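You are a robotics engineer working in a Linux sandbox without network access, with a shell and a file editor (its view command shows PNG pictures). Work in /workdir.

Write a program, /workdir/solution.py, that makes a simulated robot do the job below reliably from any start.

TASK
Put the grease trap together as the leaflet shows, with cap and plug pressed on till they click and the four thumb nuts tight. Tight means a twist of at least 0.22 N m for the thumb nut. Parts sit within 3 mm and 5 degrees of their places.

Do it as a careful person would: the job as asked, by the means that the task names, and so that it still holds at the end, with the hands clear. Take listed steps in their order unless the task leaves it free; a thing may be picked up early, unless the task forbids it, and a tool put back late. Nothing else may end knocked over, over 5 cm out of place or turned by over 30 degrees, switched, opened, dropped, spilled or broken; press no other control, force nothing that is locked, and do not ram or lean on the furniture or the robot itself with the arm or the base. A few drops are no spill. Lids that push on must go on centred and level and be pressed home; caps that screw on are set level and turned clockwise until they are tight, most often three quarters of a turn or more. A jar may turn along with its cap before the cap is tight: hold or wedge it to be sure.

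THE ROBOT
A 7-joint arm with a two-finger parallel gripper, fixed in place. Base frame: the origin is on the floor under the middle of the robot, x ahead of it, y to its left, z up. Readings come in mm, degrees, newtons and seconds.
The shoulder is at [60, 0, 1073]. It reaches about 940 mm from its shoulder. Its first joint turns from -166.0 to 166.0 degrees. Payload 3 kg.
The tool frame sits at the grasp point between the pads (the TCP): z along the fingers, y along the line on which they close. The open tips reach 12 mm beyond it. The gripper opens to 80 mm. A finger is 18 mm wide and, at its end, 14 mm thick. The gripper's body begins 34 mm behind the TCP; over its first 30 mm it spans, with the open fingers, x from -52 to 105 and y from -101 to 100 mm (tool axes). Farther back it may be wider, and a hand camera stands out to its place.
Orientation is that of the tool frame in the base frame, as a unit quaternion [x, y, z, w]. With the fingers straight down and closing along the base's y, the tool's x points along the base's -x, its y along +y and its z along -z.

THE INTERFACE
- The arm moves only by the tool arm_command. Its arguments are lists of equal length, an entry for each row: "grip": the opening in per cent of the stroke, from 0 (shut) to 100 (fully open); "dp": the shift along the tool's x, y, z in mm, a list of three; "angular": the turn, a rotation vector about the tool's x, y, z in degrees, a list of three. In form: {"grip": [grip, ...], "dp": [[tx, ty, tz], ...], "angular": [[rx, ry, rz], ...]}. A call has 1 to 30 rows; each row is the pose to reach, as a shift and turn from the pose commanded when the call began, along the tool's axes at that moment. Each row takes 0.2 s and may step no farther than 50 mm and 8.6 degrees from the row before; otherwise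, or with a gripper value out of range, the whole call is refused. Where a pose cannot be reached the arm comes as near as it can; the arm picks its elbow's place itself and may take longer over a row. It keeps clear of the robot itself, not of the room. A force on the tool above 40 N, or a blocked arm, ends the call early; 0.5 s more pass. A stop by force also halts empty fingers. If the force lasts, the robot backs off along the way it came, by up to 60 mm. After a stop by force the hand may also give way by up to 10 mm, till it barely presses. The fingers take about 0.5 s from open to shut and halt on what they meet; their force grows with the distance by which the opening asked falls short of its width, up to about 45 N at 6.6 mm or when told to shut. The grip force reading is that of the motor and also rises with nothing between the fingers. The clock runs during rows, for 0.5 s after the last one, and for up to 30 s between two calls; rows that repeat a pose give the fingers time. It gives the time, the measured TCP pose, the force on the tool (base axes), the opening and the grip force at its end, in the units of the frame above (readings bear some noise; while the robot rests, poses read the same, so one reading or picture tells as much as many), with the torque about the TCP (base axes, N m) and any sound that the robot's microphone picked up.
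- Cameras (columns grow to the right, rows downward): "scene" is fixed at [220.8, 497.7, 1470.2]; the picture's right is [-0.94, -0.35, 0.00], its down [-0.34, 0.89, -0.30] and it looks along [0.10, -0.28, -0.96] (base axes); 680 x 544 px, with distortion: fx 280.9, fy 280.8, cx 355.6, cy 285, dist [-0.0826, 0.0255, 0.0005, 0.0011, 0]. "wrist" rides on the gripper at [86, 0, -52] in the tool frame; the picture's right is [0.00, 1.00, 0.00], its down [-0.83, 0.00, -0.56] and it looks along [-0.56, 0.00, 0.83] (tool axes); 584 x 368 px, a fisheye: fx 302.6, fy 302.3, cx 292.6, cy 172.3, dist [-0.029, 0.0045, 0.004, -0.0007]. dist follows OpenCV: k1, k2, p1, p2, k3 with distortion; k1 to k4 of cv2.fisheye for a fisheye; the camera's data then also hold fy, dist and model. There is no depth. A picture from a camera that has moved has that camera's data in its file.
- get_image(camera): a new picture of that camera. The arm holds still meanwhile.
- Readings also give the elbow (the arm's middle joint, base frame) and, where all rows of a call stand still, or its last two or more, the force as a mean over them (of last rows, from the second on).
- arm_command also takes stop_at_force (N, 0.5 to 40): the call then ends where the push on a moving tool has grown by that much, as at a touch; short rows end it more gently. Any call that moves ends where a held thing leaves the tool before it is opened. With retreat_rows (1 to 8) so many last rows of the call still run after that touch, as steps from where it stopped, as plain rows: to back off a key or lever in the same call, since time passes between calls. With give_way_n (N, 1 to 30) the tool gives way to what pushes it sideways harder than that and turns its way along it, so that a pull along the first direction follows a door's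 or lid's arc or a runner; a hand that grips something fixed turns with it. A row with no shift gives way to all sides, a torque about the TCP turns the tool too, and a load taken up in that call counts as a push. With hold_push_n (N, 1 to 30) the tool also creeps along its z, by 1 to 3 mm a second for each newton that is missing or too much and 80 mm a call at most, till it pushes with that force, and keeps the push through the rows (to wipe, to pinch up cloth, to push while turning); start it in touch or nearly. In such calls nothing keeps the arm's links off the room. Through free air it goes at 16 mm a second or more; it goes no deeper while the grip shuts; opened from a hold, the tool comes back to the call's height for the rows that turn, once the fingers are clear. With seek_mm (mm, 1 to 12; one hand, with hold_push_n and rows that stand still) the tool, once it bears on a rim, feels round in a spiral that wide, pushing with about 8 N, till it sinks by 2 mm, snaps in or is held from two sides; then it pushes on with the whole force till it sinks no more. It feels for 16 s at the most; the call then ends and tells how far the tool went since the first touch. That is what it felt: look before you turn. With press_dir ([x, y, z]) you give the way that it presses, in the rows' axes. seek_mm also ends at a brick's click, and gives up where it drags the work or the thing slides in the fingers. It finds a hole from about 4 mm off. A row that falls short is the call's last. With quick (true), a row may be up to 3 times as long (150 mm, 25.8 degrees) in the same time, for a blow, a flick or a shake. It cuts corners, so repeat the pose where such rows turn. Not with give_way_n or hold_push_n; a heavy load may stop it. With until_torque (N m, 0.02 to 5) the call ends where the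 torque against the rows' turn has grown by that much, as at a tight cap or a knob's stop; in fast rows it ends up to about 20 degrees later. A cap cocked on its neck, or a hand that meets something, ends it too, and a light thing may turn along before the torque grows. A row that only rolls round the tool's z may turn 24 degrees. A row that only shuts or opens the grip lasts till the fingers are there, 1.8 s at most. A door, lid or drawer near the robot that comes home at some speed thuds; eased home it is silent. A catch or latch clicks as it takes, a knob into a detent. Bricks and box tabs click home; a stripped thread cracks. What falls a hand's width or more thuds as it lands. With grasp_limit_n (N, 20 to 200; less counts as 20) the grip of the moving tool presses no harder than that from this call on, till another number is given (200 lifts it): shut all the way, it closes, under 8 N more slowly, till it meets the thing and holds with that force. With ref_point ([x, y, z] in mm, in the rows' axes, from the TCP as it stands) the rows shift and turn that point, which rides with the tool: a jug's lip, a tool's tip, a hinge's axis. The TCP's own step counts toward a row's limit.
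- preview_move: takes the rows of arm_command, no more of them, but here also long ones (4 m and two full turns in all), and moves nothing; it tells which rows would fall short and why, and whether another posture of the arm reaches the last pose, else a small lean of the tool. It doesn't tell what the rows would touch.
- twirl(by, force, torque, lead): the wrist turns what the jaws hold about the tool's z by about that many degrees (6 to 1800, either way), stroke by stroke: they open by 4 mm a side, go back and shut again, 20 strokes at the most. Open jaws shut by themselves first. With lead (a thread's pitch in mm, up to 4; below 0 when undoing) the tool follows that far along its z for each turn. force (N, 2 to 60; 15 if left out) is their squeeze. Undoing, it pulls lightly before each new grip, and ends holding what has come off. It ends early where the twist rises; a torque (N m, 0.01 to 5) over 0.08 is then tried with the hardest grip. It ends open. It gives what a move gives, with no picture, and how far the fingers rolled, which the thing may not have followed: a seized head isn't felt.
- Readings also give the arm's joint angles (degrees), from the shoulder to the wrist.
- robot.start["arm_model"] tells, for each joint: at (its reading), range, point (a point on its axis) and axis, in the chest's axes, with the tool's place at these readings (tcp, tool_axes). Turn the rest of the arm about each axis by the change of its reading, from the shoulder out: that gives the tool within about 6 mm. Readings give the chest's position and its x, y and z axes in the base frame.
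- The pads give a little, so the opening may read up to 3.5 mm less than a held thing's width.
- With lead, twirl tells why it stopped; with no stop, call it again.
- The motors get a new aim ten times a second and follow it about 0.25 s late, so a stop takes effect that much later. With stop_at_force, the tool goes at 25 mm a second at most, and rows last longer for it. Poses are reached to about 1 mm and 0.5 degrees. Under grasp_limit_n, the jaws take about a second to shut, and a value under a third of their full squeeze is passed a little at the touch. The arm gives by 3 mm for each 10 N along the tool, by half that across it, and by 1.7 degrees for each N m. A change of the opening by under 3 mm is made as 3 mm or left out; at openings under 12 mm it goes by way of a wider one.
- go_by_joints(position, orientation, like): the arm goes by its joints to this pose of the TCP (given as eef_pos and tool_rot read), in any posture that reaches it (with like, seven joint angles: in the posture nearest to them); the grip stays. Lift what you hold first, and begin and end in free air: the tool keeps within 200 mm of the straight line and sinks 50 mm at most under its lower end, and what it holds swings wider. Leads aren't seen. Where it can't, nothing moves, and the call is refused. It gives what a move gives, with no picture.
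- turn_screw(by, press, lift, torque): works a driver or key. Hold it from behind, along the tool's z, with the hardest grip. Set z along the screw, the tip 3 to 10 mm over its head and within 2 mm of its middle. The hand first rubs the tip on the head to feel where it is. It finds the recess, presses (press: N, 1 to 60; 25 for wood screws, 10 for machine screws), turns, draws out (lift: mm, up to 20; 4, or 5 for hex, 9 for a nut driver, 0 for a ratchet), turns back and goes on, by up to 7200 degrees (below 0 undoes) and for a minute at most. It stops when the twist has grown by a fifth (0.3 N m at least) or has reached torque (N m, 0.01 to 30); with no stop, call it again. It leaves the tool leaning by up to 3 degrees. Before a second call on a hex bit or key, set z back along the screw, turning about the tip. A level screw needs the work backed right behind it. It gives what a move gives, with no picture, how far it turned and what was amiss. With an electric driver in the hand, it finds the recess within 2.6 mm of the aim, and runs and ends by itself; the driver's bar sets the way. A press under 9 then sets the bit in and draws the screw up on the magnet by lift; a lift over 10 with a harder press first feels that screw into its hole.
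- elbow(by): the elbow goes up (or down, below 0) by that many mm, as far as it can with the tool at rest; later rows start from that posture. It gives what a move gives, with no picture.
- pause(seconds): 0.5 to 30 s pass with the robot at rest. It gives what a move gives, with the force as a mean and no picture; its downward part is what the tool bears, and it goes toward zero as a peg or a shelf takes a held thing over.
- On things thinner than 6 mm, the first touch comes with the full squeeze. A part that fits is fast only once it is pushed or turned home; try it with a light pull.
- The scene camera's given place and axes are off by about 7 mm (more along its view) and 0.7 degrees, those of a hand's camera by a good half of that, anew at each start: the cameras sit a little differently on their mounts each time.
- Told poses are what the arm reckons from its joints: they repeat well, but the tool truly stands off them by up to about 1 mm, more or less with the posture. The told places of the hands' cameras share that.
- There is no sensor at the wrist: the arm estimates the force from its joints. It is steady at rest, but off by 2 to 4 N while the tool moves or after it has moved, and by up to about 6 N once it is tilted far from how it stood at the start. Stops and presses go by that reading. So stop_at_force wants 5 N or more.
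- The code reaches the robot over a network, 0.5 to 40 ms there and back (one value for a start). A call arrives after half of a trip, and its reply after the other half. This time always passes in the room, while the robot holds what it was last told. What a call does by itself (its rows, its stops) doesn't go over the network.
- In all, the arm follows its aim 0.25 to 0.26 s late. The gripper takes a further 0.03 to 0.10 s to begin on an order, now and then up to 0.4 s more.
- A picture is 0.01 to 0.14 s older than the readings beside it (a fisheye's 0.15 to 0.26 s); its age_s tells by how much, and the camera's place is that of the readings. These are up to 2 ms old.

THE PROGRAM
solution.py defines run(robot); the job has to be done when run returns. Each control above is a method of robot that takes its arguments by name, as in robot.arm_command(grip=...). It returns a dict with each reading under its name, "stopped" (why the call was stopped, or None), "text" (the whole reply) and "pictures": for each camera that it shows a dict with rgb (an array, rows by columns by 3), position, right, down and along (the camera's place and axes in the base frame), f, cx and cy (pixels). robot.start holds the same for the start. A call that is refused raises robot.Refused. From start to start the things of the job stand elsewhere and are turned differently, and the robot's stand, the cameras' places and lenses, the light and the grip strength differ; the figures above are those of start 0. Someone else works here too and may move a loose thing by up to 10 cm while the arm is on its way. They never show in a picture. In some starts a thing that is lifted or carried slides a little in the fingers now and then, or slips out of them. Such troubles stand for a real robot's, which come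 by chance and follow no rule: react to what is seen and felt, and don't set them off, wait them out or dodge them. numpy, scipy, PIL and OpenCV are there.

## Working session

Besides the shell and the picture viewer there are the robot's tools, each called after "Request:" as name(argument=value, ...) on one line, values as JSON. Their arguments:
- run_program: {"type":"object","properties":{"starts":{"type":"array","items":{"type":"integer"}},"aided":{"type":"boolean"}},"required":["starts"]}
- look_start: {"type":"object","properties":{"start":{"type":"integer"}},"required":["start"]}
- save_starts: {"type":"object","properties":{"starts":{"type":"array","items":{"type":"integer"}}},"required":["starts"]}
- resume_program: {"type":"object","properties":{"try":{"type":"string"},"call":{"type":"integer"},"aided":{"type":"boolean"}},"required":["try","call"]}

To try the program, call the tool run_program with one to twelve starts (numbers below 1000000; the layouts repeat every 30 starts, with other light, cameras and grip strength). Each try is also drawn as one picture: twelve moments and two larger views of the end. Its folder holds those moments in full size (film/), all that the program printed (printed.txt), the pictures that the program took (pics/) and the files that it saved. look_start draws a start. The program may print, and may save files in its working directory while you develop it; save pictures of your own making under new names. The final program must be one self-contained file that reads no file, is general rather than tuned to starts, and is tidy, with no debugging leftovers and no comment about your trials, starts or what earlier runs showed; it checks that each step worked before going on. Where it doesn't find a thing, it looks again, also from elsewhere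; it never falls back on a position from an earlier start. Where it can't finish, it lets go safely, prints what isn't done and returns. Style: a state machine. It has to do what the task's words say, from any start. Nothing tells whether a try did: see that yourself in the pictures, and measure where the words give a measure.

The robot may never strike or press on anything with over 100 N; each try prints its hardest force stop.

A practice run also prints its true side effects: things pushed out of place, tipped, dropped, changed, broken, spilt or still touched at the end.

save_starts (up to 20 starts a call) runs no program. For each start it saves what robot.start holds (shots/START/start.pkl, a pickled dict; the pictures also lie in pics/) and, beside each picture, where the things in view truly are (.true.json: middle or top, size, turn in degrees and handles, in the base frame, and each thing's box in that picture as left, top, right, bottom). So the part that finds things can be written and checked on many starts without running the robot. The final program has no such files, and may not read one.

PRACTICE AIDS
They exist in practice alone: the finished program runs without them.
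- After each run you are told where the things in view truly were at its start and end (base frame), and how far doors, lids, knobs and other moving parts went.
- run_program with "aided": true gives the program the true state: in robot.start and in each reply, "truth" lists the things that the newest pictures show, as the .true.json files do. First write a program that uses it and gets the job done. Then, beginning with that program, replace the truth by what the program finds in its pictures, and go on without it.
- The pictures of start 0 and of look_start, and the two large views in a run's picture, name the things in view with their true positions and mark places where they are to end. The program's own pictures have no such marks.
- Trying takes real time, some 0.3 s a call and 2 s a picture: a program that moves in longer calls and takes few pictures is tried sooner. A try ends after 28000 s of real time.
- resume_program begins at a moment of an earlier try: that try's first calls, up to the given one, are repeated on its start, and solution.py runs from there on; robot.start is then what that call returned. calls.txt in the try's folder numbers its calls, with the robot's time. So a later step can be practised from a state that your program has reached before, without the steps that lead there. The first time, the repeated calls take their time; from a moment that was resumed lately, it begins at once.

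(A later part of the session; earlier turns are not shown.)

```bash
cd /workdir && wc -l src/*.py dev/dlog.py && cat src/f_job.py
```

```text
   71 src/a_base.py
  239 src/b_view.py
  279 src/c_find.py
  141 src/d_arm.py
  370 src/e_plan.py
  397 src/f_job.py
   57 dev/dlog.py
 1554 total

# ---------------------------------------------------------------- the job

HOVER = 50.0                 # over a grasp, for the last look
SURE = 0.35                  # the belief in a thing at which the hand goes down to it


class Stuck(Exception):
    """The job can't be taken any further."""


def viewpoints(point, height, back=70.0):
    """Poses from which the hand's camera has a point in view, each from another side."""
    poses = []
    for spin in (0, 90, -90, 45, -45, 180, 135):
        ahead = yawed(azimuth(point) + spin)[:, 0]
        pose = drawn_in((at_height(point - back * ahead, height), hand_axes(bearing(ahead))), WRIST_FAR - 10)
        if in_reach(pose) and apart(pose[0], SHOULDER) > 280 and (point - pose[0]) @ ahead > back - 40:
            poses.append(pose)
    return poses or [from_polar([azimuth(point), 300, height, 180, 0, 0])]


class Job:
    """A state machine: each state is a method that does its share and returns the next state."""

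    def __init__(self, robot):
        self.robot, self.arm, self.bench = robot, Arm(robot), Bench()
        self.mount = np.zeros(6)
        self.views = []              # pictures of the survey
        self.steps = []              # what is still to do
        self.tries = Counter()       # attempts within the present step
        self.grasp = None
        self.held = None             # the part's pose in the tool's frame, while it is in the hand
        self.yaws = None
        self.halt = None             # where the last move was cut short

    def run(self):
        state = self.survey
        try:
            while state:
                state = state()
        except (Stuck, self.robot.Refused) as trouble:
            self.give_up(trouble)

    @property
    def step(self):
        return self.steps[0]

    @property
    def kind(self):
        return self.steps[0].kind

    def attempt(self, what, limit):
        self.tries[what] += 1
        if self.tries[what] > limit:
            raise Stuck(f"{limit} attempts to {what} have failed")

    # ---- moving and looking

    def safe_height(self):
        return OVER_ALL + max(15.0, np.linalg.norm(self.held[0]) if self.held else 0.0)

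    def travel(self, pose):
        for extra in (0, 0, 50):
            if not self.arm.travel(pose, self.safe_height() + extra):
                return
            self.halt = self.arm.pose[0]
        raise Stuck("the arm's way is blocked")

    def look(self):
        picture = self.robot.get_image(camera="wrist")["pictures"]["wrist"]
        return View(picture, self.arm.pose[0], self.arm.opening, self.mount)

    def look_at(self, point, variant=0, height=1040.0, back=70.0):
        poses = viewpoints(point, max(height, self.safe_height()), back)
        self.travel(poses[variant % len(poses)])
        self.arm.raise_elbow()
        return self.hide_held(self.look())

    def hide_held(self, view):
        if self.held:
            view.hide(carry(compose(view.tool, self.held), corners(*self.kind.extent + [[-3], [3]])))
        return view

    def holding(self):
        return max(self.kind.width - 5, 0.5 * self.kind.width) < self.arm.opening < self.kind.width + 2.5

    def track_trap(self, view):
        """Corrects the trap's pose from a picture; False if that doesn't show it where it was."""
        edges, rise = (rim_edges, 0.0) if self.bench.wanted[LID] else (lid_edges, LID_Z)
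        fit = Fit([view], edges, shifted(self.bench.trap, UP * rise), (2, 2, 0, 0, 0, 0.7), (5, 3, 2))
        if fit.support > 0.6 and fit.shown > 0.12:
            self.bench.trap = shifted(fit.pose, -UP * rise)
            return True
        return False

    def locate_trap(self):
        """Looks at the trap from above, and follows it if it has been moved."""
        for variant in range(6):
            old = self.bench.trap
            view = self.look_at(old[0], variant, 1060.0 + 40 * (variant > 0))
            seen = sightings(TRAP, view) if self.bench.wanted[LID] else sightings(LID, view, TABLE + LID_Z)
            for (place, axes), score in seen:
                if score > 0.6 and apart(place, old[0]) < 170:
                    self.bench.trap = at_height(place, TABLE), axes if axes[:, 0] @ old[1][:, 0] > 0 else axes @ yawed(180)
                    break
            if self.track_trap(view) and apart(self.bench.trap[0], old[0]) < 5:
                return
        raise Stuck("the trap isn't to be seen")

    def measure_held(self, view):
        """Corrects the part's pose in the hand from a picture; False if it has slid too far to tell."""
        expected = compose(view.tool, self.held)
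        if self.kind in (CAP, PLUG, WASHER, NUT):
            guess = with_lobes(view, expected) if self.kind is NUT else expected
            fit = Fit([view], self.kind.edges, guess, (3, 1, 0, 0, 0, 10 * (self.kind is NUT)), (6, 4, 2.5))
            return fit.support > 0.4 and apart(fit.pose[0], expected[0]) < 1.8
        freedom = (4, 4, 4, 3, 3, 3) if self.kind is LID or self.grasp.roll else (4, 1, 4, 1, 4, 1)
        for tip, sag in [(t, s) for s in (0, 6) for t in (0, 4, -4, 9, -9)]:
            guess = compose(view.tool, compose((np.array([0.0, 0.0, sag]), turn([0, tip, 0])), self.held))
            fit = Fit([view], self.kind.edges, guess, freedom, (10, 6, 4, 2.5))
            if fit.support > 0.68:
                self.held = compose(inverse(view.tool), fit.pose)
                return True
        return False

    def over_seat(self):
        return compose(self.arm.pose, self.held)[0][2] - TABLE - self.step.seat[2]

    def let_go(self):
        self.arm.send([self.arm.pose])
        self.arm.grip(self.kind.width + JAW_PLAY)
        self.held = None

    # ---- states: getting to know the bench

    def survey(self):
        stations = [(a, 370) for a in (100, 70, 40, 10, -20)] + [(a, 600) for a in (-10, 20, 50, 80)]
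        while len(self.views) < 2 * len(stations):
            angle, radius = stations[len(self.views) % len(stations)]
            self.travel(from_polar([angle, radius, 1080, 0, 0, 0]))
            self.views.append(self.look())
            if len(self.views) >= 5:
                seen = [sighting for view in self.views[-5:] for sighting in sightings(TRAP, view)]
                pose, score = max(seen, key=lambda sighting: sighting[1], default=(None, 0.0))
                if score > 0.65:
                    self.bench.trap = pose
                    return self.calibrate
        raise Stuck("the trap wasn't found")

    def calibrate(self):
        """Finds the camera's error and the trap's pose together, from views all round the empty trap."""
        centre, views = self.bench.trap[0], []
        for spin, back, height in ((90, 60, 1060), (-90, 60, 1060), (0, 60, 1060), (0, 0, 965)):
            ahead = yawed(azimuth(centre) + spin)[:, 0]
            self.travel(drawn_in((at_height(centre - back * ahead, height), hand_axes(bearing(ahead))), WRIST_FAR - 4))
            views.append(self.look())
        rough = Fit(views, rim_edges, self.bench.trap, (9, 9, 0, 0, 0, 3), (14, 9, 6, 4, 3), np.zeros(6))
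        ends = [compose(rough.pose, (np.zeros(3), yawed(yaw))) for yaw in (0, 180)]
        socket = ring(20.7, [SOCKET[2]], SOCKET)
        blue = [np.mean([np.nan_to_num(view.read("is blue", carry(end, socket)[None])) for view in views]) for end in ends]
        fit = Fit(views, empty_trap_edges, ends[np.argmax(blue)], (9, 9, 0, 0, 0, 3), (10, 6, 4, 3, 2), np.zeros(6))
        if np.ptp(blue) < 0.15 or min(Fit([view], rim_edges, fit.pose, [0.01] * 6, ()).support for view in views) < 0.55:
            self.attempt("measure the trap", 3)
            self.locate_trap()
            return self.calibrate
        self.mount, self.bench.trap = fit.change[6:], fit.pose
        for view in self.views + views[:3]:
            view.remount(self.mount)
            self.bench.note(view)
        self.steps = leaflet(self.bench.trap)
        return self.find

    def search(self):
        """Looks over the bench, place by place, till a part of the wanted kind shows."""
        self.attempt(f"search for the {self.kind.name}", 3)
        middle = azimuth(self.bench.trap[0])
        places = [from_polar([middle + a, r, TABLE, 0, 0, 0])[0] for r in (400, 620, 800) for a in (-50, -25, 0, 22, 44)]
        while places and not any(thing.belief > SURE and not thing.visits for thing in self.bench.likely(self.kind)):
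            places.sort(key=lambda place: apart(place, self.arm.pose[0]))
            self.bench.note(self.look_at(places.pop(0), self.tries[f"search for the {self.kind.name}"] - 1))
        return self.find

    # ---- states: fetching a part

    def find(self):
        things = [thing for thing in self.bench.likely(self.kind) if thing.visits < 4]
        if not things:
            return self.search
        self.attempt(f"find the {self.kind.name}", 16)
        choice = plan_grasp(self.step, self.bench, things) if len(things) > 1 else None
        thing = choice.thing if choice else things[0]
        seen = self.bench.note(self.look_at(thing.pose[0], thing.visits))
        thing.visits += 1
        sure = [thing for thing in self.bench.likely(self.kind) if thing in seen and thing.belief > SURE]
        self.grasp = plan_grasp(self.step, self.bench, sure) if sure else None
        return self.approach if self.grasp else self.find

    def approach(self):
        thing, way = self.grasp.thing, self.grasp.way_out(HOVER)
        self.arm.gap = self.kind.width + JAW_PLAY
        self.travel(way[-1])
        if not self.arm.along(way[::-1], 12, stop_at_force=12):
            view = self.look()
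            fit = fit_part(self.kind, view, thing.pose, 5.0)
            if fit.support > (0.35 if self.kind is NUT else 0.55) and apart(fit.pose[0], thing.pose[0]) < 7:
                thing.pose = fit.pose
                return self.take
            self.bench.note(view)
        return self.back_off

    def take(self):
        way = self.grasp.way_out(0.0, HOVER)
        if self.arm.along(way[::-1], 4, stop_at_force=10):
            return self.back_off
        self.arm.grip(0.0)
        if not self.holding():
            self.let_go()
            return self.back_off
        place, axes = self.grasp.held()
        self.held = place - (self.arm.pose[0] - way[0][0]) @ way[0][1] * [1, 0, 1], axes
        self.bench.taken(self.grasp.thing)
        if self.arm.along(way, 8) or self.arm.along(self.grasp.way_out(HOVER), 25):
            self.halt = self.arm.pose[0]
            return self.set_down if self.holding() else self.lost
        return self.set_down if self.grasp.askew else self.bring

    def back_off(self):
        self.grasp.thing.belief *= 0.4
        self.withdraw(self.grasp)
        return self.find

    def withdraw(self, grasp):
        self.arm.along([pose for pose in grasp.way_out() if pose[0][2] > self.arm.aim[0][2]] or [self.arm.aim], 20)

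    def set_down(self):
        """Stands the part on the bench, to take it afresh."""
        self.stand_on_bench()
        self.attempt(f"get a good hold of the {self.kind.name}", 5)
        self.locate_trap()
        return self.find

    def stand_on_bench(self):
        plan = plan_set_down(self.bench, self.grasp)
        correction = compose(plan.held(), inverse(self.held)) if self.kind.period else (np.zeros(3), np.eye(3))
        way = [drawn_in(compose(pose, correction)) for pose in plan.way_out()]
        if self.arm.aim[0][2] > way[-1][0][2] - 5 or apart(self.arm.aim[0], way[0][0]) > 100:
            self.travel(way[-1])
        way = [pose for pose in way[::-1] if pose[0][2] <= self.arm.aim[0][2] + 1]
        self.arm.along(way[:-2] or [self.arm.aim], 12, stop_at_force=10) or self.arm.along(
            way[-2:] + [shifted(way[-1], -UP * 4)], 3, stop_at_force=7)
        self.let_go()
        self.bench.things.append(Thing(self.kind, plan.thing.pose, 1.0))
        self.withdraw(plan)

    def lost(self):
        """The part has slipped out of the fingers: it may have fallen into its place, or onto the bench."""
        self.let_go()
        self.attempt(f"keep hold of the {self.kind.name}", 5)
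        where = self.arm.pose[0] if self.halt is None else self.halt
        if apart(where, self.grasp.thing.pose[0]) < 90:
            self.withdraw(self.grasp)
        if apart(where, self.step.target(self.bench.trap)[0]) < 60 and self.in_place(self.step.early):
            return self.press if self.kind in PRESSED else self.check
        self.bench.note(self.look_at(where))
        return self.find

    # ---- states: fitting a part

    def hand(self, over):
        return hand_at(self.step, self.bench.trap, self.held, self.yaws[0], over)

    def can_place(self):
        cost, self.yaws = plan_placing(self.step, self.bench, self.held)
        return cost < 100

    def bring(self):
        self.halt = None
        if not self.can_place():
            return self.set_down
        self.travel(drawn_in(self.hand(self.step.hover)))
        if not self.holding():
            return self.lost
        view = self.look()
        if not self.measure_held(view) and self.tries[f"get a good hold of the {self.kind.name}"] < 3:
            return self.set_down
        if self.kind is not LID and not self.track_trap(self.hide_held(view)):
            self.locate_trap()
        return self.insert if self.can_place() else self.set_down

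    def seated(self):
        return self.over_seat() < self.step.early + {NUT: 1.6, CAP: 3.0, PLUG: 3.0}.get(self.kind, 5.0)

    def insert(self):
        step, arm = self.step, self.arm
        hover = drawn_in(self.hand(step.hover))
        if apart(hover[0], arm.aim[0]) > 12 or np.linalg.norm(rotvec(hover[1].T @ arm.aim[1])) > 8:
            self.travel(hover)
        arm.along([hover, self.hand(step.hover - 10), self.hand(step.early - 4)], 3, stop_at_force=8)
        if self.holding() and not self.seated():
            arm.line(shifted(arm.aim, UP * (step.early - 4 - self.over_seat())), 3, stop_at_force=8)
        if self.holding() and not self.seated():
            arm.send([arm.aim] * 5, hold_push_n=8, seek_mm=4, press_dir=(-UP @ arm.aim[1]).tolist())
            if not self.seated():
                arm.line(shifted(arm.aim, UP * (step.early - 4 - self.over_seat())), 3, stop_at_force=6)
        if not self.holding():
            return self.lost
        if self.seated():
            return self.screw if self.kind is NUT else self.release
        return self.draw_out

    def draw_out(self):
        self.arm.line(drawn_in(shifted(self.arm.aim, UP * (self.step.hover - self.over_seat()))), 8)
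        if not self.holding():
            return self.lost
        self.attempt(f"seat the {self.kind.name}", 6)
        if self.tries[f"seat the {self.kind.name}"] % 2 == 0 or self.kind is LID:
            return self.set_down
        self.locate_trap()
        return self.bring

    def release(self):
        self.let_go()
        self.arm.line(drawn_in(shifted(self.arm.aim, UP * 30)), 10)
        return self.press if self.kind in PRESSED else self.check

    def press(self):
        """Pushes the part home with the finger tips."""
        arm, gap = self.arm, 14.0 if self.kind is PIPE else 0.0
        pose = plan_press(self.step, self.bench, gap)
        arm.gap = gap
        self.travel(drawn_in(shifted(pose, UP * (self.step.early + 15))))
        for force in (30, 35, 35):
            arm.along([shifted(pose, UP * (self.step.early + 4))], 4, stop_at_force=10)
            arm.along([shifted(pose, -UP * 14)], 1.2, stop_at_force=force)
            over = arm.pose[0][2] - pose[0][2]
            arm.line(drawn_in(shifted(pose, UP * (self.step.early + 10))), 8)
            if over < 2.5 and (self.kind is PIPE or arm.sounds):
                break
        if over > 2.5:
            raise Stuck(f"the {self.kind.name} won't go home")
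        return self.check

    def screw(self):
        nut = Thread(self.arm, self.held, bearing(self.step.target(self.bench.trap)[1][:, 0]) + self.yaws)
        while nut.turned < 3300:
            felt = nut.stroke()
            if not self.holding():
                return self.lost
            if felt and nut.proves_tight():
                return self.release
        return self.draw_out

    def in_place(self, over=0.0):
        """Whether a picture shows the part on its seat, or up to so far over it."""
        for variant in range(3):
            view = self.look_at(self.step.target(self.bench.trap)[0], variant, 1010.0, 30.0)
            if self.kind is not LID and not self.track_trap(view):
                self.locate_trap()
                continue
            target = shifted(self.step.target(self.bench.trap), UP * over / 2)
            fit = fit_part(self.kind, view, target, 1.0, 3.0 + over / 2)
            if fit.support > 0.35 and np.linalg.norm(fit.pose[0] - target[0]) < 3.5 + over / 2:
                return True
        return False

    def check(self):
        if not self.in_place():
            self.attempt(f"fit the {self.kind.name}", 2)
            return self.find
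        self.bench.fitted(self.steps.pop(0))
        self.tries.clear()
        self.arm.sounds.clear()
        for thing in self.bench.things:
            thing.visits = 0
        return self.find if self.steps else self.finish

    def finish(self):
        self.clear_hand()
        print("The grease trap is together.")

    def clear_hand(self):
        self.arm.line(drawn_in(shifted(self.arm.aim, UP * max(1080 - self.arm.aim[0][2], 0.0))), 30)

    def give_up(self, trouble):
        try:
            if self.held:
                self.stand_on_bench()
            self.clear_hand()
        except (Stuck, self.robot.Refused):
            self.arm.grip(STROKE)
        left = ", ".join(step.kind.name for step in self.steps) or "all parts"
        print(f"Not finished: {trouble}. Not fitted: {left}.")


def run(robot):
    Job(robot).run()
```

```bash
cd /workdir && cat src/a_base.py src/d_arm.py src/e_plan.py
```

```text
"""Puts the grease trap together: plates, basket, dip pipe, cap, lid, plug, washers, thumb nuts.

Lengths are in mm and angles in degrees. A pose is a pair (position, axes) in the base frame.
"""
from collections import Counter
from dataclasses import dataclass

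import cv2
import numpy as np
from scipy.spatial.transform import Rotation

TABLE = 740.0
UP = np.array([0.0, 0.0, 1.0])

# ---------------------------------------------------------------- geometry


def unit(v):
    v = np.asarray(v, float)
    return v / np.linalg.norm(v, axis=-1, keepdims=True)


def turn(vector):
    return Rotation.from_rotvec(vector, degrees=True).as_matrix()


def rotvec(axes):
    return Rotation.from_matrix(axes).as_rotvec(degrees=True)


def yawed(angle):
    c, s = np.cos(np.radians(angle)), np.sin(np.radians(angle))
    return np.array([[c, -s, 0.0], [s, c, 0.0], [0.0, 0.0, 1.0]])


def bearing(v):
    return float(np.degrees(np.arctan2(v[1], v[0])))


def wrap(angle, low=-180.0, period=360.0):
    return (angle - low) % period + low


def at_height(p, z):
    return np.array([p[0], p[1], z], float)


def apart(p, q):
    return float(np.hypot(p[0] - q[0], p[1] - q[1]))


def compose(a, b):
    return a[0] + a[1] @ b[0], a[1] @ b[1]


def inverse(a):
    return -a[1].T @ a[0], a[1].T


def carry(pose, points):
    """Points given in the frame of a pose, in the frame that the pose is given in."""
    return np.asarray(points, float) @ pose[1].T + pose[0]


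def standing(x, y, yaw=0.0, z=TABLE):
    return np.array([x, y, z], float), yawed(yaw)


def shifted(pose, by):
    return pose[0] + by, pose[1]


# ---------------------------------------------------------------- the arm

SHOULDER = np.array([60.0, 0.0, 1073.0])
FINGERS_DOWN = np.diag([-1.0, 1.0, -1.0])
WRIST_BACK, WRIST_SIDE = 207.0, 88.0    # from the TCP to the point where the wrist joints cross
WRIST_NEAR, WRIST_FAR = 215.0, 716.5    # how far from the shoulder that point can be
SPIN_RANGE = (-113.0, 203.0)            # the hand's heading, counted from straight outwards
STROKE = 80.0


def hand_axes(heading, pitch=0.0, roll=0.0):
    """Fingers down, the camera looking towards heading; pitch swings the tips that way, roll to its left."""
    return yawed(heading) @ turn([roll, 0, 0]) @ turn([0, -pitch, 0]) @ FINGERS_DOWN


def azimuth(p):
    return bearing(p - SHOULDER)


def wrist_distance(pose):
    back = pose[0] - WRIST_BACK * pose[1][:, 2] - SHOULDER
    along = back @ pose[1][:, 2]
    return float(np.hypot(along, np.sqrt(max(back @ back - along ** 2, 0.0)) - WRIST_SIDE))


def to_polar(pose):
    """A pose as azimuth, radius, height, spin and lean, in which a straight line is a good way to go."""
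    angle = azimuth(pose[0])
    axes = yawed(-angle) @ pose[1] @ FINGERS_DOWN
    hinge = np.cross(UP, axes[:, 2])
    size = np.linalg.norm(hinge)
    lean = hinge * np.degrees(np.arctan2(size, axes[2, 2])) / max(size, 1e-9)
    spin = wrap(bearing((turn(-lean) @ axes)[:, 0]), -135.0)
    return np.array([angle, apart(pose[0], SHOULDER), pose[0][2], spin, lean[0], lean[1]])


def from_polar(c):
    p = at_height(SHOULDER, c[2]) + yawed(c[0])[:, 0] * c[1]
    return p, yawed(c[0]) @ turn([c[4], c[5], 0.0]) @ yawed(c[3]) @ FINGERS_DOWN


def in_reach(pose):
    return WRIST_NEAR <= wrist_distance(pose) <= WRIST_FAR and SPIN_RANGE[0] <= to_polar(pose)[3] <= SPIN_RANGE[1]


def drawn_in(pose, limit=WRIST_FAR):
    """The pose, brought just as much nearer to the robot as the arm's length asks for."""
    for _ in range(6):
        excess = wrist_distance(pose) - limit
        if excess <= 0:
            break
        pose = shifted(pose, -yawed(azimuth(pose[0]))[:, 0] * (excess + 0.05))
    return pose


def in_steps(way, step, step_angle):
    """Poses along way(0..1), easing in and out, no farther apart than the steps."""
    for count in range(1, 400):
        share = np.arange(count + 1) / count
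        if count > 3:
            share = 0.4 * share + 0.3 * (1 - np.cos(np.pi * share))
        poses = [way(s) for s in share]
        if all(np.linalg.norm(b[0] - a[0]) <= step and np.trace(a[1].T @ b[1]) >= 1 + 2 * np.cos(np.radians(step_angle))
               for a, b in zip(poses, poses[1:])):
            break
    return poses[1:]


def straight(a, b, step=40.0, step_angle=8.0):
    swing = rotvec(a[1].T @ b[1])
    return in_steps(lambda s: (a[0] + (b[0] - a[0]) * s, a[1] @ turn(swing * s)), step, step_angle)


def round_the_robot(a, b, step=45.0):
    first, last = to_polar(a), to_polar(b)
    return in_steps(lambda s: drawn_in(from_polar(first + (last - first) * s)) if 0 < s < 1 else (b if s else a), step, 8.2)


class Arm:
    """Sends poses in the base frame as rows, and keeps track of the pose that is commanded."""

    def __init__(self, robot):
        self.robot = robot
        self.sounds = []
        self.read(robot.start)
        self.aim = self.pose
        self.gap = STROKE

    def read(self, reply):
        self.reply = reply
        self.pose = np.array(reply["eef_pos"], float), Rotation.from_quat(reply["tool_rot"]).as_matrix()
        self.twist = reply["wrist_torque"][2]
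        self.opening = reply["opening"]
        self.sounds += [str(reply["heard"])] if reply.get("heard") else []
        return reply

    def send(self, poses, **options):
        """Goes through the poses; tells why it was stopped, or None."""
        for first in range(0, len(poses), 21):
            rows = poses[first:first + 21]
            origin, axes = self.aim
            reply = self.read(self.robot.arm_command(
                grip=[100.0 * self.gap / STROKE] * len(rows),
                dp=[(axes.T @ (p - origin)).tolist() for p, _ in rows],
                angular=[rotvec(axes.T @ r).tolist() for _, r in rows], **options))
            self.aim = rows[-1]
            if reply["stopped"] or "commanded pose is now" in reply["text"] or "hold_push_n" in options:
                self.aim = self.pose
                return reply["stopped"]
        return None

    def line(self, pose, step=40.0, **options):
        return self.send(straight(self.aim, pose, step), **options)

    def along(self, poses, step, **options):
        """Goes through the poses in rows no longer than the step."""
        rows = []
        for a, b in zip([self.aim] + poses, poses):
            swing = rotvec(a[1].T @ b[1])
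            count = int(max(np.linalg.norm(b[0] - a[0]) / step, np.linalg.norm(swing) / 8.0)) + 1
            rows += [(a[0] + (b[0] - a[0]) * k / count, a[1] @ turn(swing * k / count)) for k in range(1, count + 1)]
        return self.send(rows + rows[-1:], **options)

    def grip(self, gap):
        self.gap = gap
        self.send([self.aim])

    def raise_elbow(self):
        if abs(self.reply["joint angles"][2]) > 25:
            self.read(self.robot.elbow(by=150))

    def travel(self, pose, height, step=45.0):
        """Up to the height, round the robot, and down to the pose."""
        lift = drawn_in(shifted(self.aim, UP * max(height - self.aim[0][2], 0.0)))
        above = drawn_in(shifted(pose, UP * max(height - pose[0][2], 0.0)))
        poses = []
        for a, b, way in ((self.aim, lift, straight), (lift, above, round_the_robot), (above, pose, straight)):
            if np.linalg.norm(a[0] - b[0]) > 0.2 or not np.allclose(a[1], b[1], atol=2e-3):
                poses += way(a, b, step)
        return self.send(poses + [pose] * 2)

# ---------------------------------------------------------------- the leaflet


@dataclass(eq=False)
class Step:
    kind: Kind
    seat: tuple              # where the part's foot belongs, in the trap's frame
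    yaw: float = 0.0
    early: float = 0.0       # how far over its seat the part may stand before it is pressed or screwed home
    tilt: float = 0.0        # how far it may be tilted on its way in

    @property
    def hover(self):
        """How far over its seat the part is clear of the whole trap."""
        return STUD_Z + 19 - self.seat[2]

    def target(self, trap, yaw=0.0):
        return compose(trap, (np.array(self.seat, float), yawed(self.yaw + yaw)))


def leaflet(trap):
    """The steps in their order; of the studs, the farthest comes first, while there is most choice of parts."""
    studs = sorted(STUDS, key=lambda stud: -apart(carry(trap, (*stud, 0)), SHOULDER))
    return [Step(SCREEN, (-46.3, 0, FLOOR_Z), 90), Step(WEIR, (6.2, 0, FLOOR_Z), 90), Step(SCUM, (57.8, 0, FLOOR_Z), 90),
            Step(BASKET, (-92.7, 0, LEDGE_Z), 90, tilt=6.0), Step(PIPE, (SOCKET[0], 0, FLOOR_Z), early=20.0),
            Step(CAP, (SOCKET[0], 0, 117.0), early=4.0), Step(LID, (0, 0, LID_Z)), Step(PLUG, (PLUG_X, 0, 149.5), early=2.0),
            *[Step(WASHER, (*stud, 157.0)) for stud in studs], *[Step(NUT, (*stud, 166.0), early=7.3) for stud in studs]]


# ---------------------------------------------------------------- where the loose things are


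@dataclass(eq=False)
class Thing:
    kind: Kind
    pose: tuple
    belief: float = 0.0      # grows with each sighting, fades when it should have been seen
    distance: float = 1e4    # from the camera when its pose was measured
    visits: int = 0

    def covers(self, point):
        local = carry(inverse(self.pose), point)
        return bool(np.all(np.abs(local[:2]) < self.kind.extent[1, :2]))


class Bench:
    def __init__(self):
        self.things = []
        self.wanted = {kind: kind.count for kind in PARTS}
        self.trap = None
        self.assembly = TRAP.body
        self.rack = np.zeros((0, 3))
        self.vacant = []

    def likely(self, kind, spare=0):
        ranked = sorted((t for t in self.things if t.kind is kind), key=lambda t: -t.belief)
        return ranked[:self.wanted[kind] + spare] if self.wanted[kind] else []

    def obstacles(self, but=None):
        things = [t for kind in PARTS for t in self.likely(kind, 1) if t is not but and t.belief > 0.2]
        rack = [] if but and but.kind in PLATES else [self.rack]
        return np.vstack([carry(self.trap, self.assembly), *rack, *(carry(t.pose, t.kind.body) for t in things)])

    def in_sight(self, view, thing):
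        top = thing.pose[0] + UP * thing.kind.height
        way, length = unit(top - view.eye), np.linalg.norm(top - view.eye)
        if way[2] > -0.6 or not view.shows(view.project(carry(thing.pose, thing.kind.body))).all():
            return False
        offset = self.obstacles(thing) - view.eye
        return not np.any((offset @ way < length) & (np.linalg.norm(np.cross(offset, way), axis=1) < 20))

    def note(self, view, kinds=None):
        """Takes in what a picture shows of the parts that are still wanted; returns the things seen."""
        seen = []
        for kind in kinds or [kind for kind in PARTS if self.wanted[kind]]:
            for pose, score in sightings(kind, view):
                same = [t for t in self.things if t.kind is kind and apart(t.pose[0], pose[0]) < 14]
                thing = same[0] if same else Thing(kind, pose)
                self.things += [] if same else [thing]
                thing.belief = min(thing.belief + score - 0.25, 1.5)
                distance = np.linalg.norm(pose[0] - view.eye) / score
                if distance < 1.3 * thing.distance:
                    thing.pose, thing.distance = pose, distance
                seen.append(thing)
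            for thing in self.things:
                if thing.kind is kind and thing not in seen and self.in_sight(view, thing):
                    thing.belief = 0.5 * thing.belief - 0.05
        hosts = [t for kind in (LID, BASKET) for t in self.likely(kind) if t.belief > 0.5]
        self.things = [t for t in self.things if t.belief > 0 and not any(h is not t and h.covers(t.pose[0]) for h in hosts)
                       and np.any(np.abs(carry(inverse(self.trap), t.pose[0])[:2]) > (RIM_X, RIM_Y))]
        return [t for t in seen if t in self.things]

    def taken(self, thing):
        self.things = [t for t in self.things if t is not thing and apart(t.pose[0], thing.pose[0]) > 20]
        if thing.kind in PLATES:
            self.rack = np.vstack([self.rack, carry(thing.pose, fence(86, 22, (0, 20)))])
        else:
            self.vacant.append(thing.pose[0])

    def fitted(self, step):
        self.wanted[step.kind] -= 1
        self.assembly = np.vstack([self.assembly, carry(step.target(standing(0, 0, z=0)), step.kind.body)])


# ---------------------------------------------------------------- planning grasps

ROOMY = 12.0                 # clearance beyond which more is no better
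OVER_ALL = TABLE + 205.0     # nothing of the job reaches this high
HOPELESS = 300.0
SPINS = np.arange(-95.0, 190.0, 5.0)
JAW_PLAY = 12.0             # how much wider than a part the jaws open for it


def hand_boxes(gap):
    """The gripper and its camera as boxes (low corner, high corner) in the tool's frame."""
    boxes = [((-26, -103, -126), (26, 103, -34)), ((-52, -19, -98), (105, 19, -39)), ((-33, -35, -110), (33, 35, -45)),
             ((-45, -45, -200), (45, 45, -105)), ((-26, -92, -150), (26, 0, -126))]
    for thick, back, front in ((15, -4, 12), (21, -20, -4), (27, -34, -20)):
        boxes += [((-10, gap / 2, back), (10, gap / 2 + thick, front)), ((-10, -gap / 2 - thick, back), (10, -gap / 2, front))]
    return np.array(boxes, float)


def box_distance(boxes, pose, points):
    """How far the nearest point is from boxes that stand at a pose; below zero if it is inside."""
    local = carry(inverse(pose), points).T
    beyond = np.abs(local[:, None] - boxes.mean(1).T[..., None]) - np.ptp(boxes, axis=1).T[..., None] / 2
    deepest = beyond.max(0).min(initial=ROOMY)
    return deepest if deepest < 0 else np.sqrt((np.maximum(beyond, 0) ** 2).sum(0).min(initial=ROOMY ** 2))


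def clearance(poses, gap, points, kind=None, held=None):
    """The least distance between the points and the hand, the wrist and what is held, over these poses."""
    least, boxes = ROOMY, hand_boxes(gap)
    spread = np.hypot(*(points - poses[0][0]).T[:2])
    for pose in poses:
        drift = apart(pose[0], poses[0][0])
        if held:
            part = compose(pose, held)
            near = points[(spread < drift + kind.size + 70) & (points[:, 2] > part[0][2] - 40)]
            least = min(least, box_distance(kind.extent[None], part, near))
        near = points[(spread < drift + 190) & (points[:, 2] > pose[0][2] - 30)]
        least = min(least, box_distance(boxes, pose, near))
        back = pose[0] - WRIST_BACK * pose[1][:, 2]
        near, way = points[points[:, 2] > back[2] - 75] - back, unit(SHOULDER - back)
        off_arm = near - np.clip(near @ way, 0, 200)[:, None] * way
        least = min(least, np.sqrt((off_arm.T ** 2).sum(0).min(initial=1e6)) - 60)
        if least < -8:
            break
    return least


def crowding(room):
    return (ROOMY - room) ** 2 / 8 + (60.0 if room < 1.5 else 0.0)


def strain(pose):
    """A cost for standing at the end of the arm's reach or of the wrist's turn."""
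    if not in_reach(pose):
        return HOPELESS
    spin = to_polar(pose)[3]
    return 0.3 * max(wrist_distance(pose) - 700, 0.0) + 0.01 * abs(spin - 10) + 0.5 * max(abs(spin - 45) - 145, 0.0)


@dataclass
class Grasp:
    thing: Thing
    turn: float              # the hand's heading, counted from the thing's x if it has one
    pitch: float = 0.0
    roll: float = 0.0
    offset: float = 0.0
    slant: float = 0.0       # 0 if the way in and out is upright, 1 if it runs along the fingers
    swerve: float = 0.0      # how much that way leads to the hand's left

    @property
    def askew(self):
        """A round part doesn't follow a rolled hand for sure, so it has to be set down and taken again."""
        return self.roll != 0 and not self.thing.kind.period

    def height(self):
        kind, lean = self.thing.kind, np.radians([self.pitch, self.roll])
        dip = 12 * np.cos(lean).prod() + np.abs(np.sin(lean)) @ [9.0, (kind.width + JAW_PLAY) / 2 + 15]
        return max(kind.hold, kind.floor + dip)

    def pose(self, aligned=False):
        """The hand's pose; aligned leaves out the roll, which the thing follows once it is gripped."""
        heading = self.turn + (bearing(self.thing.pose[1][:, 0]) if self.thing.kind.period else 0.0)
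        return (self.thing.pose[0] + yawed(heading) @ [self.offset, 0.0, self.height()],
                hand_axes(heading, self.pitch, 0.0 if aligned else self.roll))

    def held(self):
        """The thing's pose in the tool's frame; a round one counts as turned like the hand."""
        place, axes = self.thing.pose
        return compose(inverse(self.pose(aligned=True)), (place, axes if self.thing.kind.period else yawed(self.turn)))

    def way_out(self, low=0.0, high=None):
        """The hand's poses from one height over the grasp to another, by default till all is cleared."""
        place, axes = self.pose()
        high = OVER_ALL - self.thing.pose[0][2] if high is None else high
        drift = self.slant * (axes[:, 2] / axes[2, 2] - UP) + self.swerve * at_height(axes[:, 1], 0.0)
        return [drawn_in((place + UP * rise + drift * max(rise - 10, 0.0), axes))
                for rise in np.linspace(low, high, int((high - low) / 18) + 2)]

    def room(self, way, points):
        return clearance(way, self.thing.kind.width + JAW_PLAY, points, self.thing.kind, self.held())


def hand_at(step, trap, held, yaw, over=0.0):
    """The hand's pose when the part is so far over its seat, tilted no more than the arm's length asks for."""
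    place, axes = shifted(step.target(trap, yaw), UP * over)
    for tilt in np.arange(0.0, step.tilt + 0.1, 0.5):
        pose = compose((place, turn(-tilt * yawed(azimuth(place))[:, 1]) @ axes), inverse(held))
        if wrist_distance(pose) < WRIST_FAR - 3:
            break
    return pose


def longest_run(flags):
    best, first = (0, 0), 0
    for k, flag in enumerate(flags):
        first = first if flag else k + 1
        best = max(best, (first, k + 1), key=lambda run: run[1] - run[0])
    return best


def plan_placing(step, bench, held):
    """The cost of setting a part that is held like this, and the turns about its seat to use, the first one first."""
    kind, points = step.kind, carry(bench.trap, bench.assembly[bench.assembly[:, 2] > step.seat[2] + 1])
    seat = step.target(bench.trap)
    yaws = np.arange(0, 360, kind.period) if kind.period else azimuth(seat[0]) + SPINS[::-1] - bearing(seat[1][:, 0])
    costs = []
    for yaw in yaws:
        way = [hand_at(step, bench.trap, held, yaw, step.early + over) for over in (0, 15, 30)]
        cost = max(strain(way[0]), strain(hand_at(step, bench.trap, held, yaw, step.hover)))
        costs.append(cost + crowding(clearance(way, kind.width + JAW_PLAY, points)) if cost < HOPELESS else cost)
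    if kind is not NUT:
        return min(costs), yaws[[np.argmin(costs)]]
    first, last = longest_run(np.array(costs) < 40)
    return (np.mean(costs[first:last]) + 300 / (last - first), yaws[first:last]) if last - first > 10 else (HOPELESS, yaws)


def best_grasp(bench, things, leans, further_cost):
    """The cheapest of the grasps with these leans, (cost, pitch, roll, offset), and a clear way; or None."""
    least, best = HOPELESS, None
    obstacles = {thing: bench.obstacles(thing) for thing in things}
    for lean_cost, *lean in sorted(leans):
        for thing in things if lean_cost < least else []:
            turns = (0.0, 180.0) if thing.kind.period else azimuth(thing.pose[0]) + np.arange(-100, 201, 10)
            for cost, turn_ in sorted((lean_cost + strain(Grasp(thing, t, *lean).pose()), t) for t in turns):
                grasp = Grasp(thing, turn_, *lean)
                if cost >= least:
                    break
                cost += further_cost(grasp) + 10 * max(1.0 - thing.belief, 0.0)
                bound = cost + crowding(grasp.room([grasp.pose()], obstacles[thing]))
                for slant, swerve in [(s, w) for w in (0, 0.3, -0.3) for s in ((0, 1) if any(lean[:2]) else (0,))]:
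                    grasp = Grasp(thing, turn_, *lean, slant, swerve)
                    way = grasp.way_out() if bound < least - 0.5 else []
                    if way and all(wrist_distance(pose) >= WRIST_NEAR for pose in way):
                        total = cost + crowding(grasp.room(way, obstacles[thing])) + 10 * abs(swerve)
                        least, best = (total, grasp) if total < least else (least, best)
    return best


def plan_grasp(step, bench, things):
    """The best way to take one of these things so that it can be set in its place."""
    kind, known = step.kind, {}

    def placing_cost(grasp):
        key = grasp.pitch, grasp.roll, grasp.offset, grasp.turn if kind.period else 0
        if key not in known:
            own_room = box_distance(hand_boxes(0)[:2], inverse(grasp.held()), kind.body)
            overlap = kind.height + 12 - grasp.height() - kind.width / 2 * abs(np.sin(np.radians(grasp.roll)))
            known[key] = crowding(own_room) + (HOPELESS if grasp.roll and overlap < 5 else
                                               30.0 if grasp.askew else plan_placing(step, bench, grasp.held())[0])
        return known[key]

    offsets = np.linspace(-kind.leeway, kind.leeway, 7) if kind.leeway else [0.0]
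    leans = [(0.5 * abs(p) + 1.5 * abs(r) + 6 * abs(o) / max(kind.leeway, 1), p, r, o)
             for p in range(-28, 25, 4) for r in range(-18, 19, 3) for o in offsets]
    return best_grasp(bench, things, leans, placing_cost)


def plan_set_down(bench, grasp):
    """Where to put down what is held: a round part on the roomiest place that has come free, others where they were."""
    if grasp.thing.kind.period:
        return grasp
    places = [Thing(grasp.thing.kind, standing(*place[:2]), 1.0) for place in bench.vacant]

    def narrowness(other):
        return max(crowding(np.hypot(*(bench.obstacles() - other.thing.pose[0]).T[:2]).min() / 10), strain(
            (other.pose()[0], hand_axes(azimuth(other.thing.pose[0])))) / 10)

    return best_grasp(bench, places, [(0.0, grasp.pitch, 0.0, 0.0)], narrowness) or grasp


def plan_press(step, bench, gap):
    """The hand's pose when its finger tips rest on the part and that is home."""
    top = step.target(bench.trap)[0] + UP * step.kind.height
    points = carry(bench.trap, bench.assembly)
    options = []
    for pitch in (0.0, 4.0, 8.0, 12.0):
        for spin in SPINS[::2]:
            axes = hand_axes(azimuth(top) + spin, pitch)
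            pose = top - 12 * axes[:, 2] + UP * 9 * np.sin(np.radians(pitch)), axes
            options.append((pitch + strain(pose) + crowding(clearance([pose], gap, points)), pose))
    return min(options, key=lambda option: option[0])[1]


# ---------------------------------------------------------------- screwing a nut down

THREAD_PITCH = 1.25
TIGHT = 0.42                 # N m; well over the 0.22 asked for, as the torque is only estimated


class Thread:
    """Turns a held nut down its stud in strokes, between the first and the last of the given angles."""

    def __init__(self, arm, held, angles):
        self.arm, self.held = arm, held
        self.first, self.last = angles[0], angles[-1]
        self.foot, self.angle = compose(arm.pose, held)[0], self.first
        self.lowest = self.foot[2] - 7.5
        self.turned = 0.0
        self.idle = [arm.twist]      # torque readings with no load

    def swing(self, angle, step, **options):
        """Turns the hand about the stud; with the jaws shut it follows the thread."""
        lead = 0.0 if self.arm.gap else THREAD_PITCH / 360

        def foot(a):
            return at_height(self.foot, max(self.foot[2] + lead * (a - self.angle), self.lowest))

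        angles = np.linspace(self.angle, angle, int(np.ceil(abs(angle - self.angle) / step)) + 1)[1:]
        stopped = self.arm.send([compose((foot(a), yawed(a)), inverse(self.held)) for a in (*angles, angle)], **options)
        if stopped:
            angle += wrap(bearing(compose(self.arm.pose, self.held)[1][:, 0]) - angle)
        self.turned += (self.angle - angle) * (lead > 0)
        self.foot, self.angle = foot(angle), angle
        return stopped

    def regrip(self):
        self.arm.grip(NUT.width + JAW_PLAY)
        self.idle.append(self.arm.twist)
        self.swing(self.first, 8.0)
        self.idle.append(self.arm.twist)
        self.arm.grip(0.0)

    def load(self):
        return self.arm.twist - np.mean(self.idle)

    def stroke(self):
        """Turns on; tells whether the nut seems to have come down."""
        if self.angle - self.last < 10:
            self.regrip()
        step = 8.0 if self.turned < 1600 else 5.0
        return bool(self.swing(max(self.angle - 20 * step, self.last), step, until_torque=0.5)) or self.load() > 0.2

    def proves_tight(self):
        """Turns on in small steps till the torque is surely high enough, or the pads slip on a tight nut."""
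        if self.angle - self.last < 40:
            self.regrip()
        loads = []
        while len(loads) < 13:
            self.swing(self.angle - 3, 3.0)
            loads.append(self.load())
            if len(loads) >= 3 and np.mean(loads[-3:]) > TIGHT:
                return True
            if len(loads) >= 5 and np.mean(loads[-3:]) < 0.1:
                return False
        return np.mean(loads[-8:]) > 0.27
```

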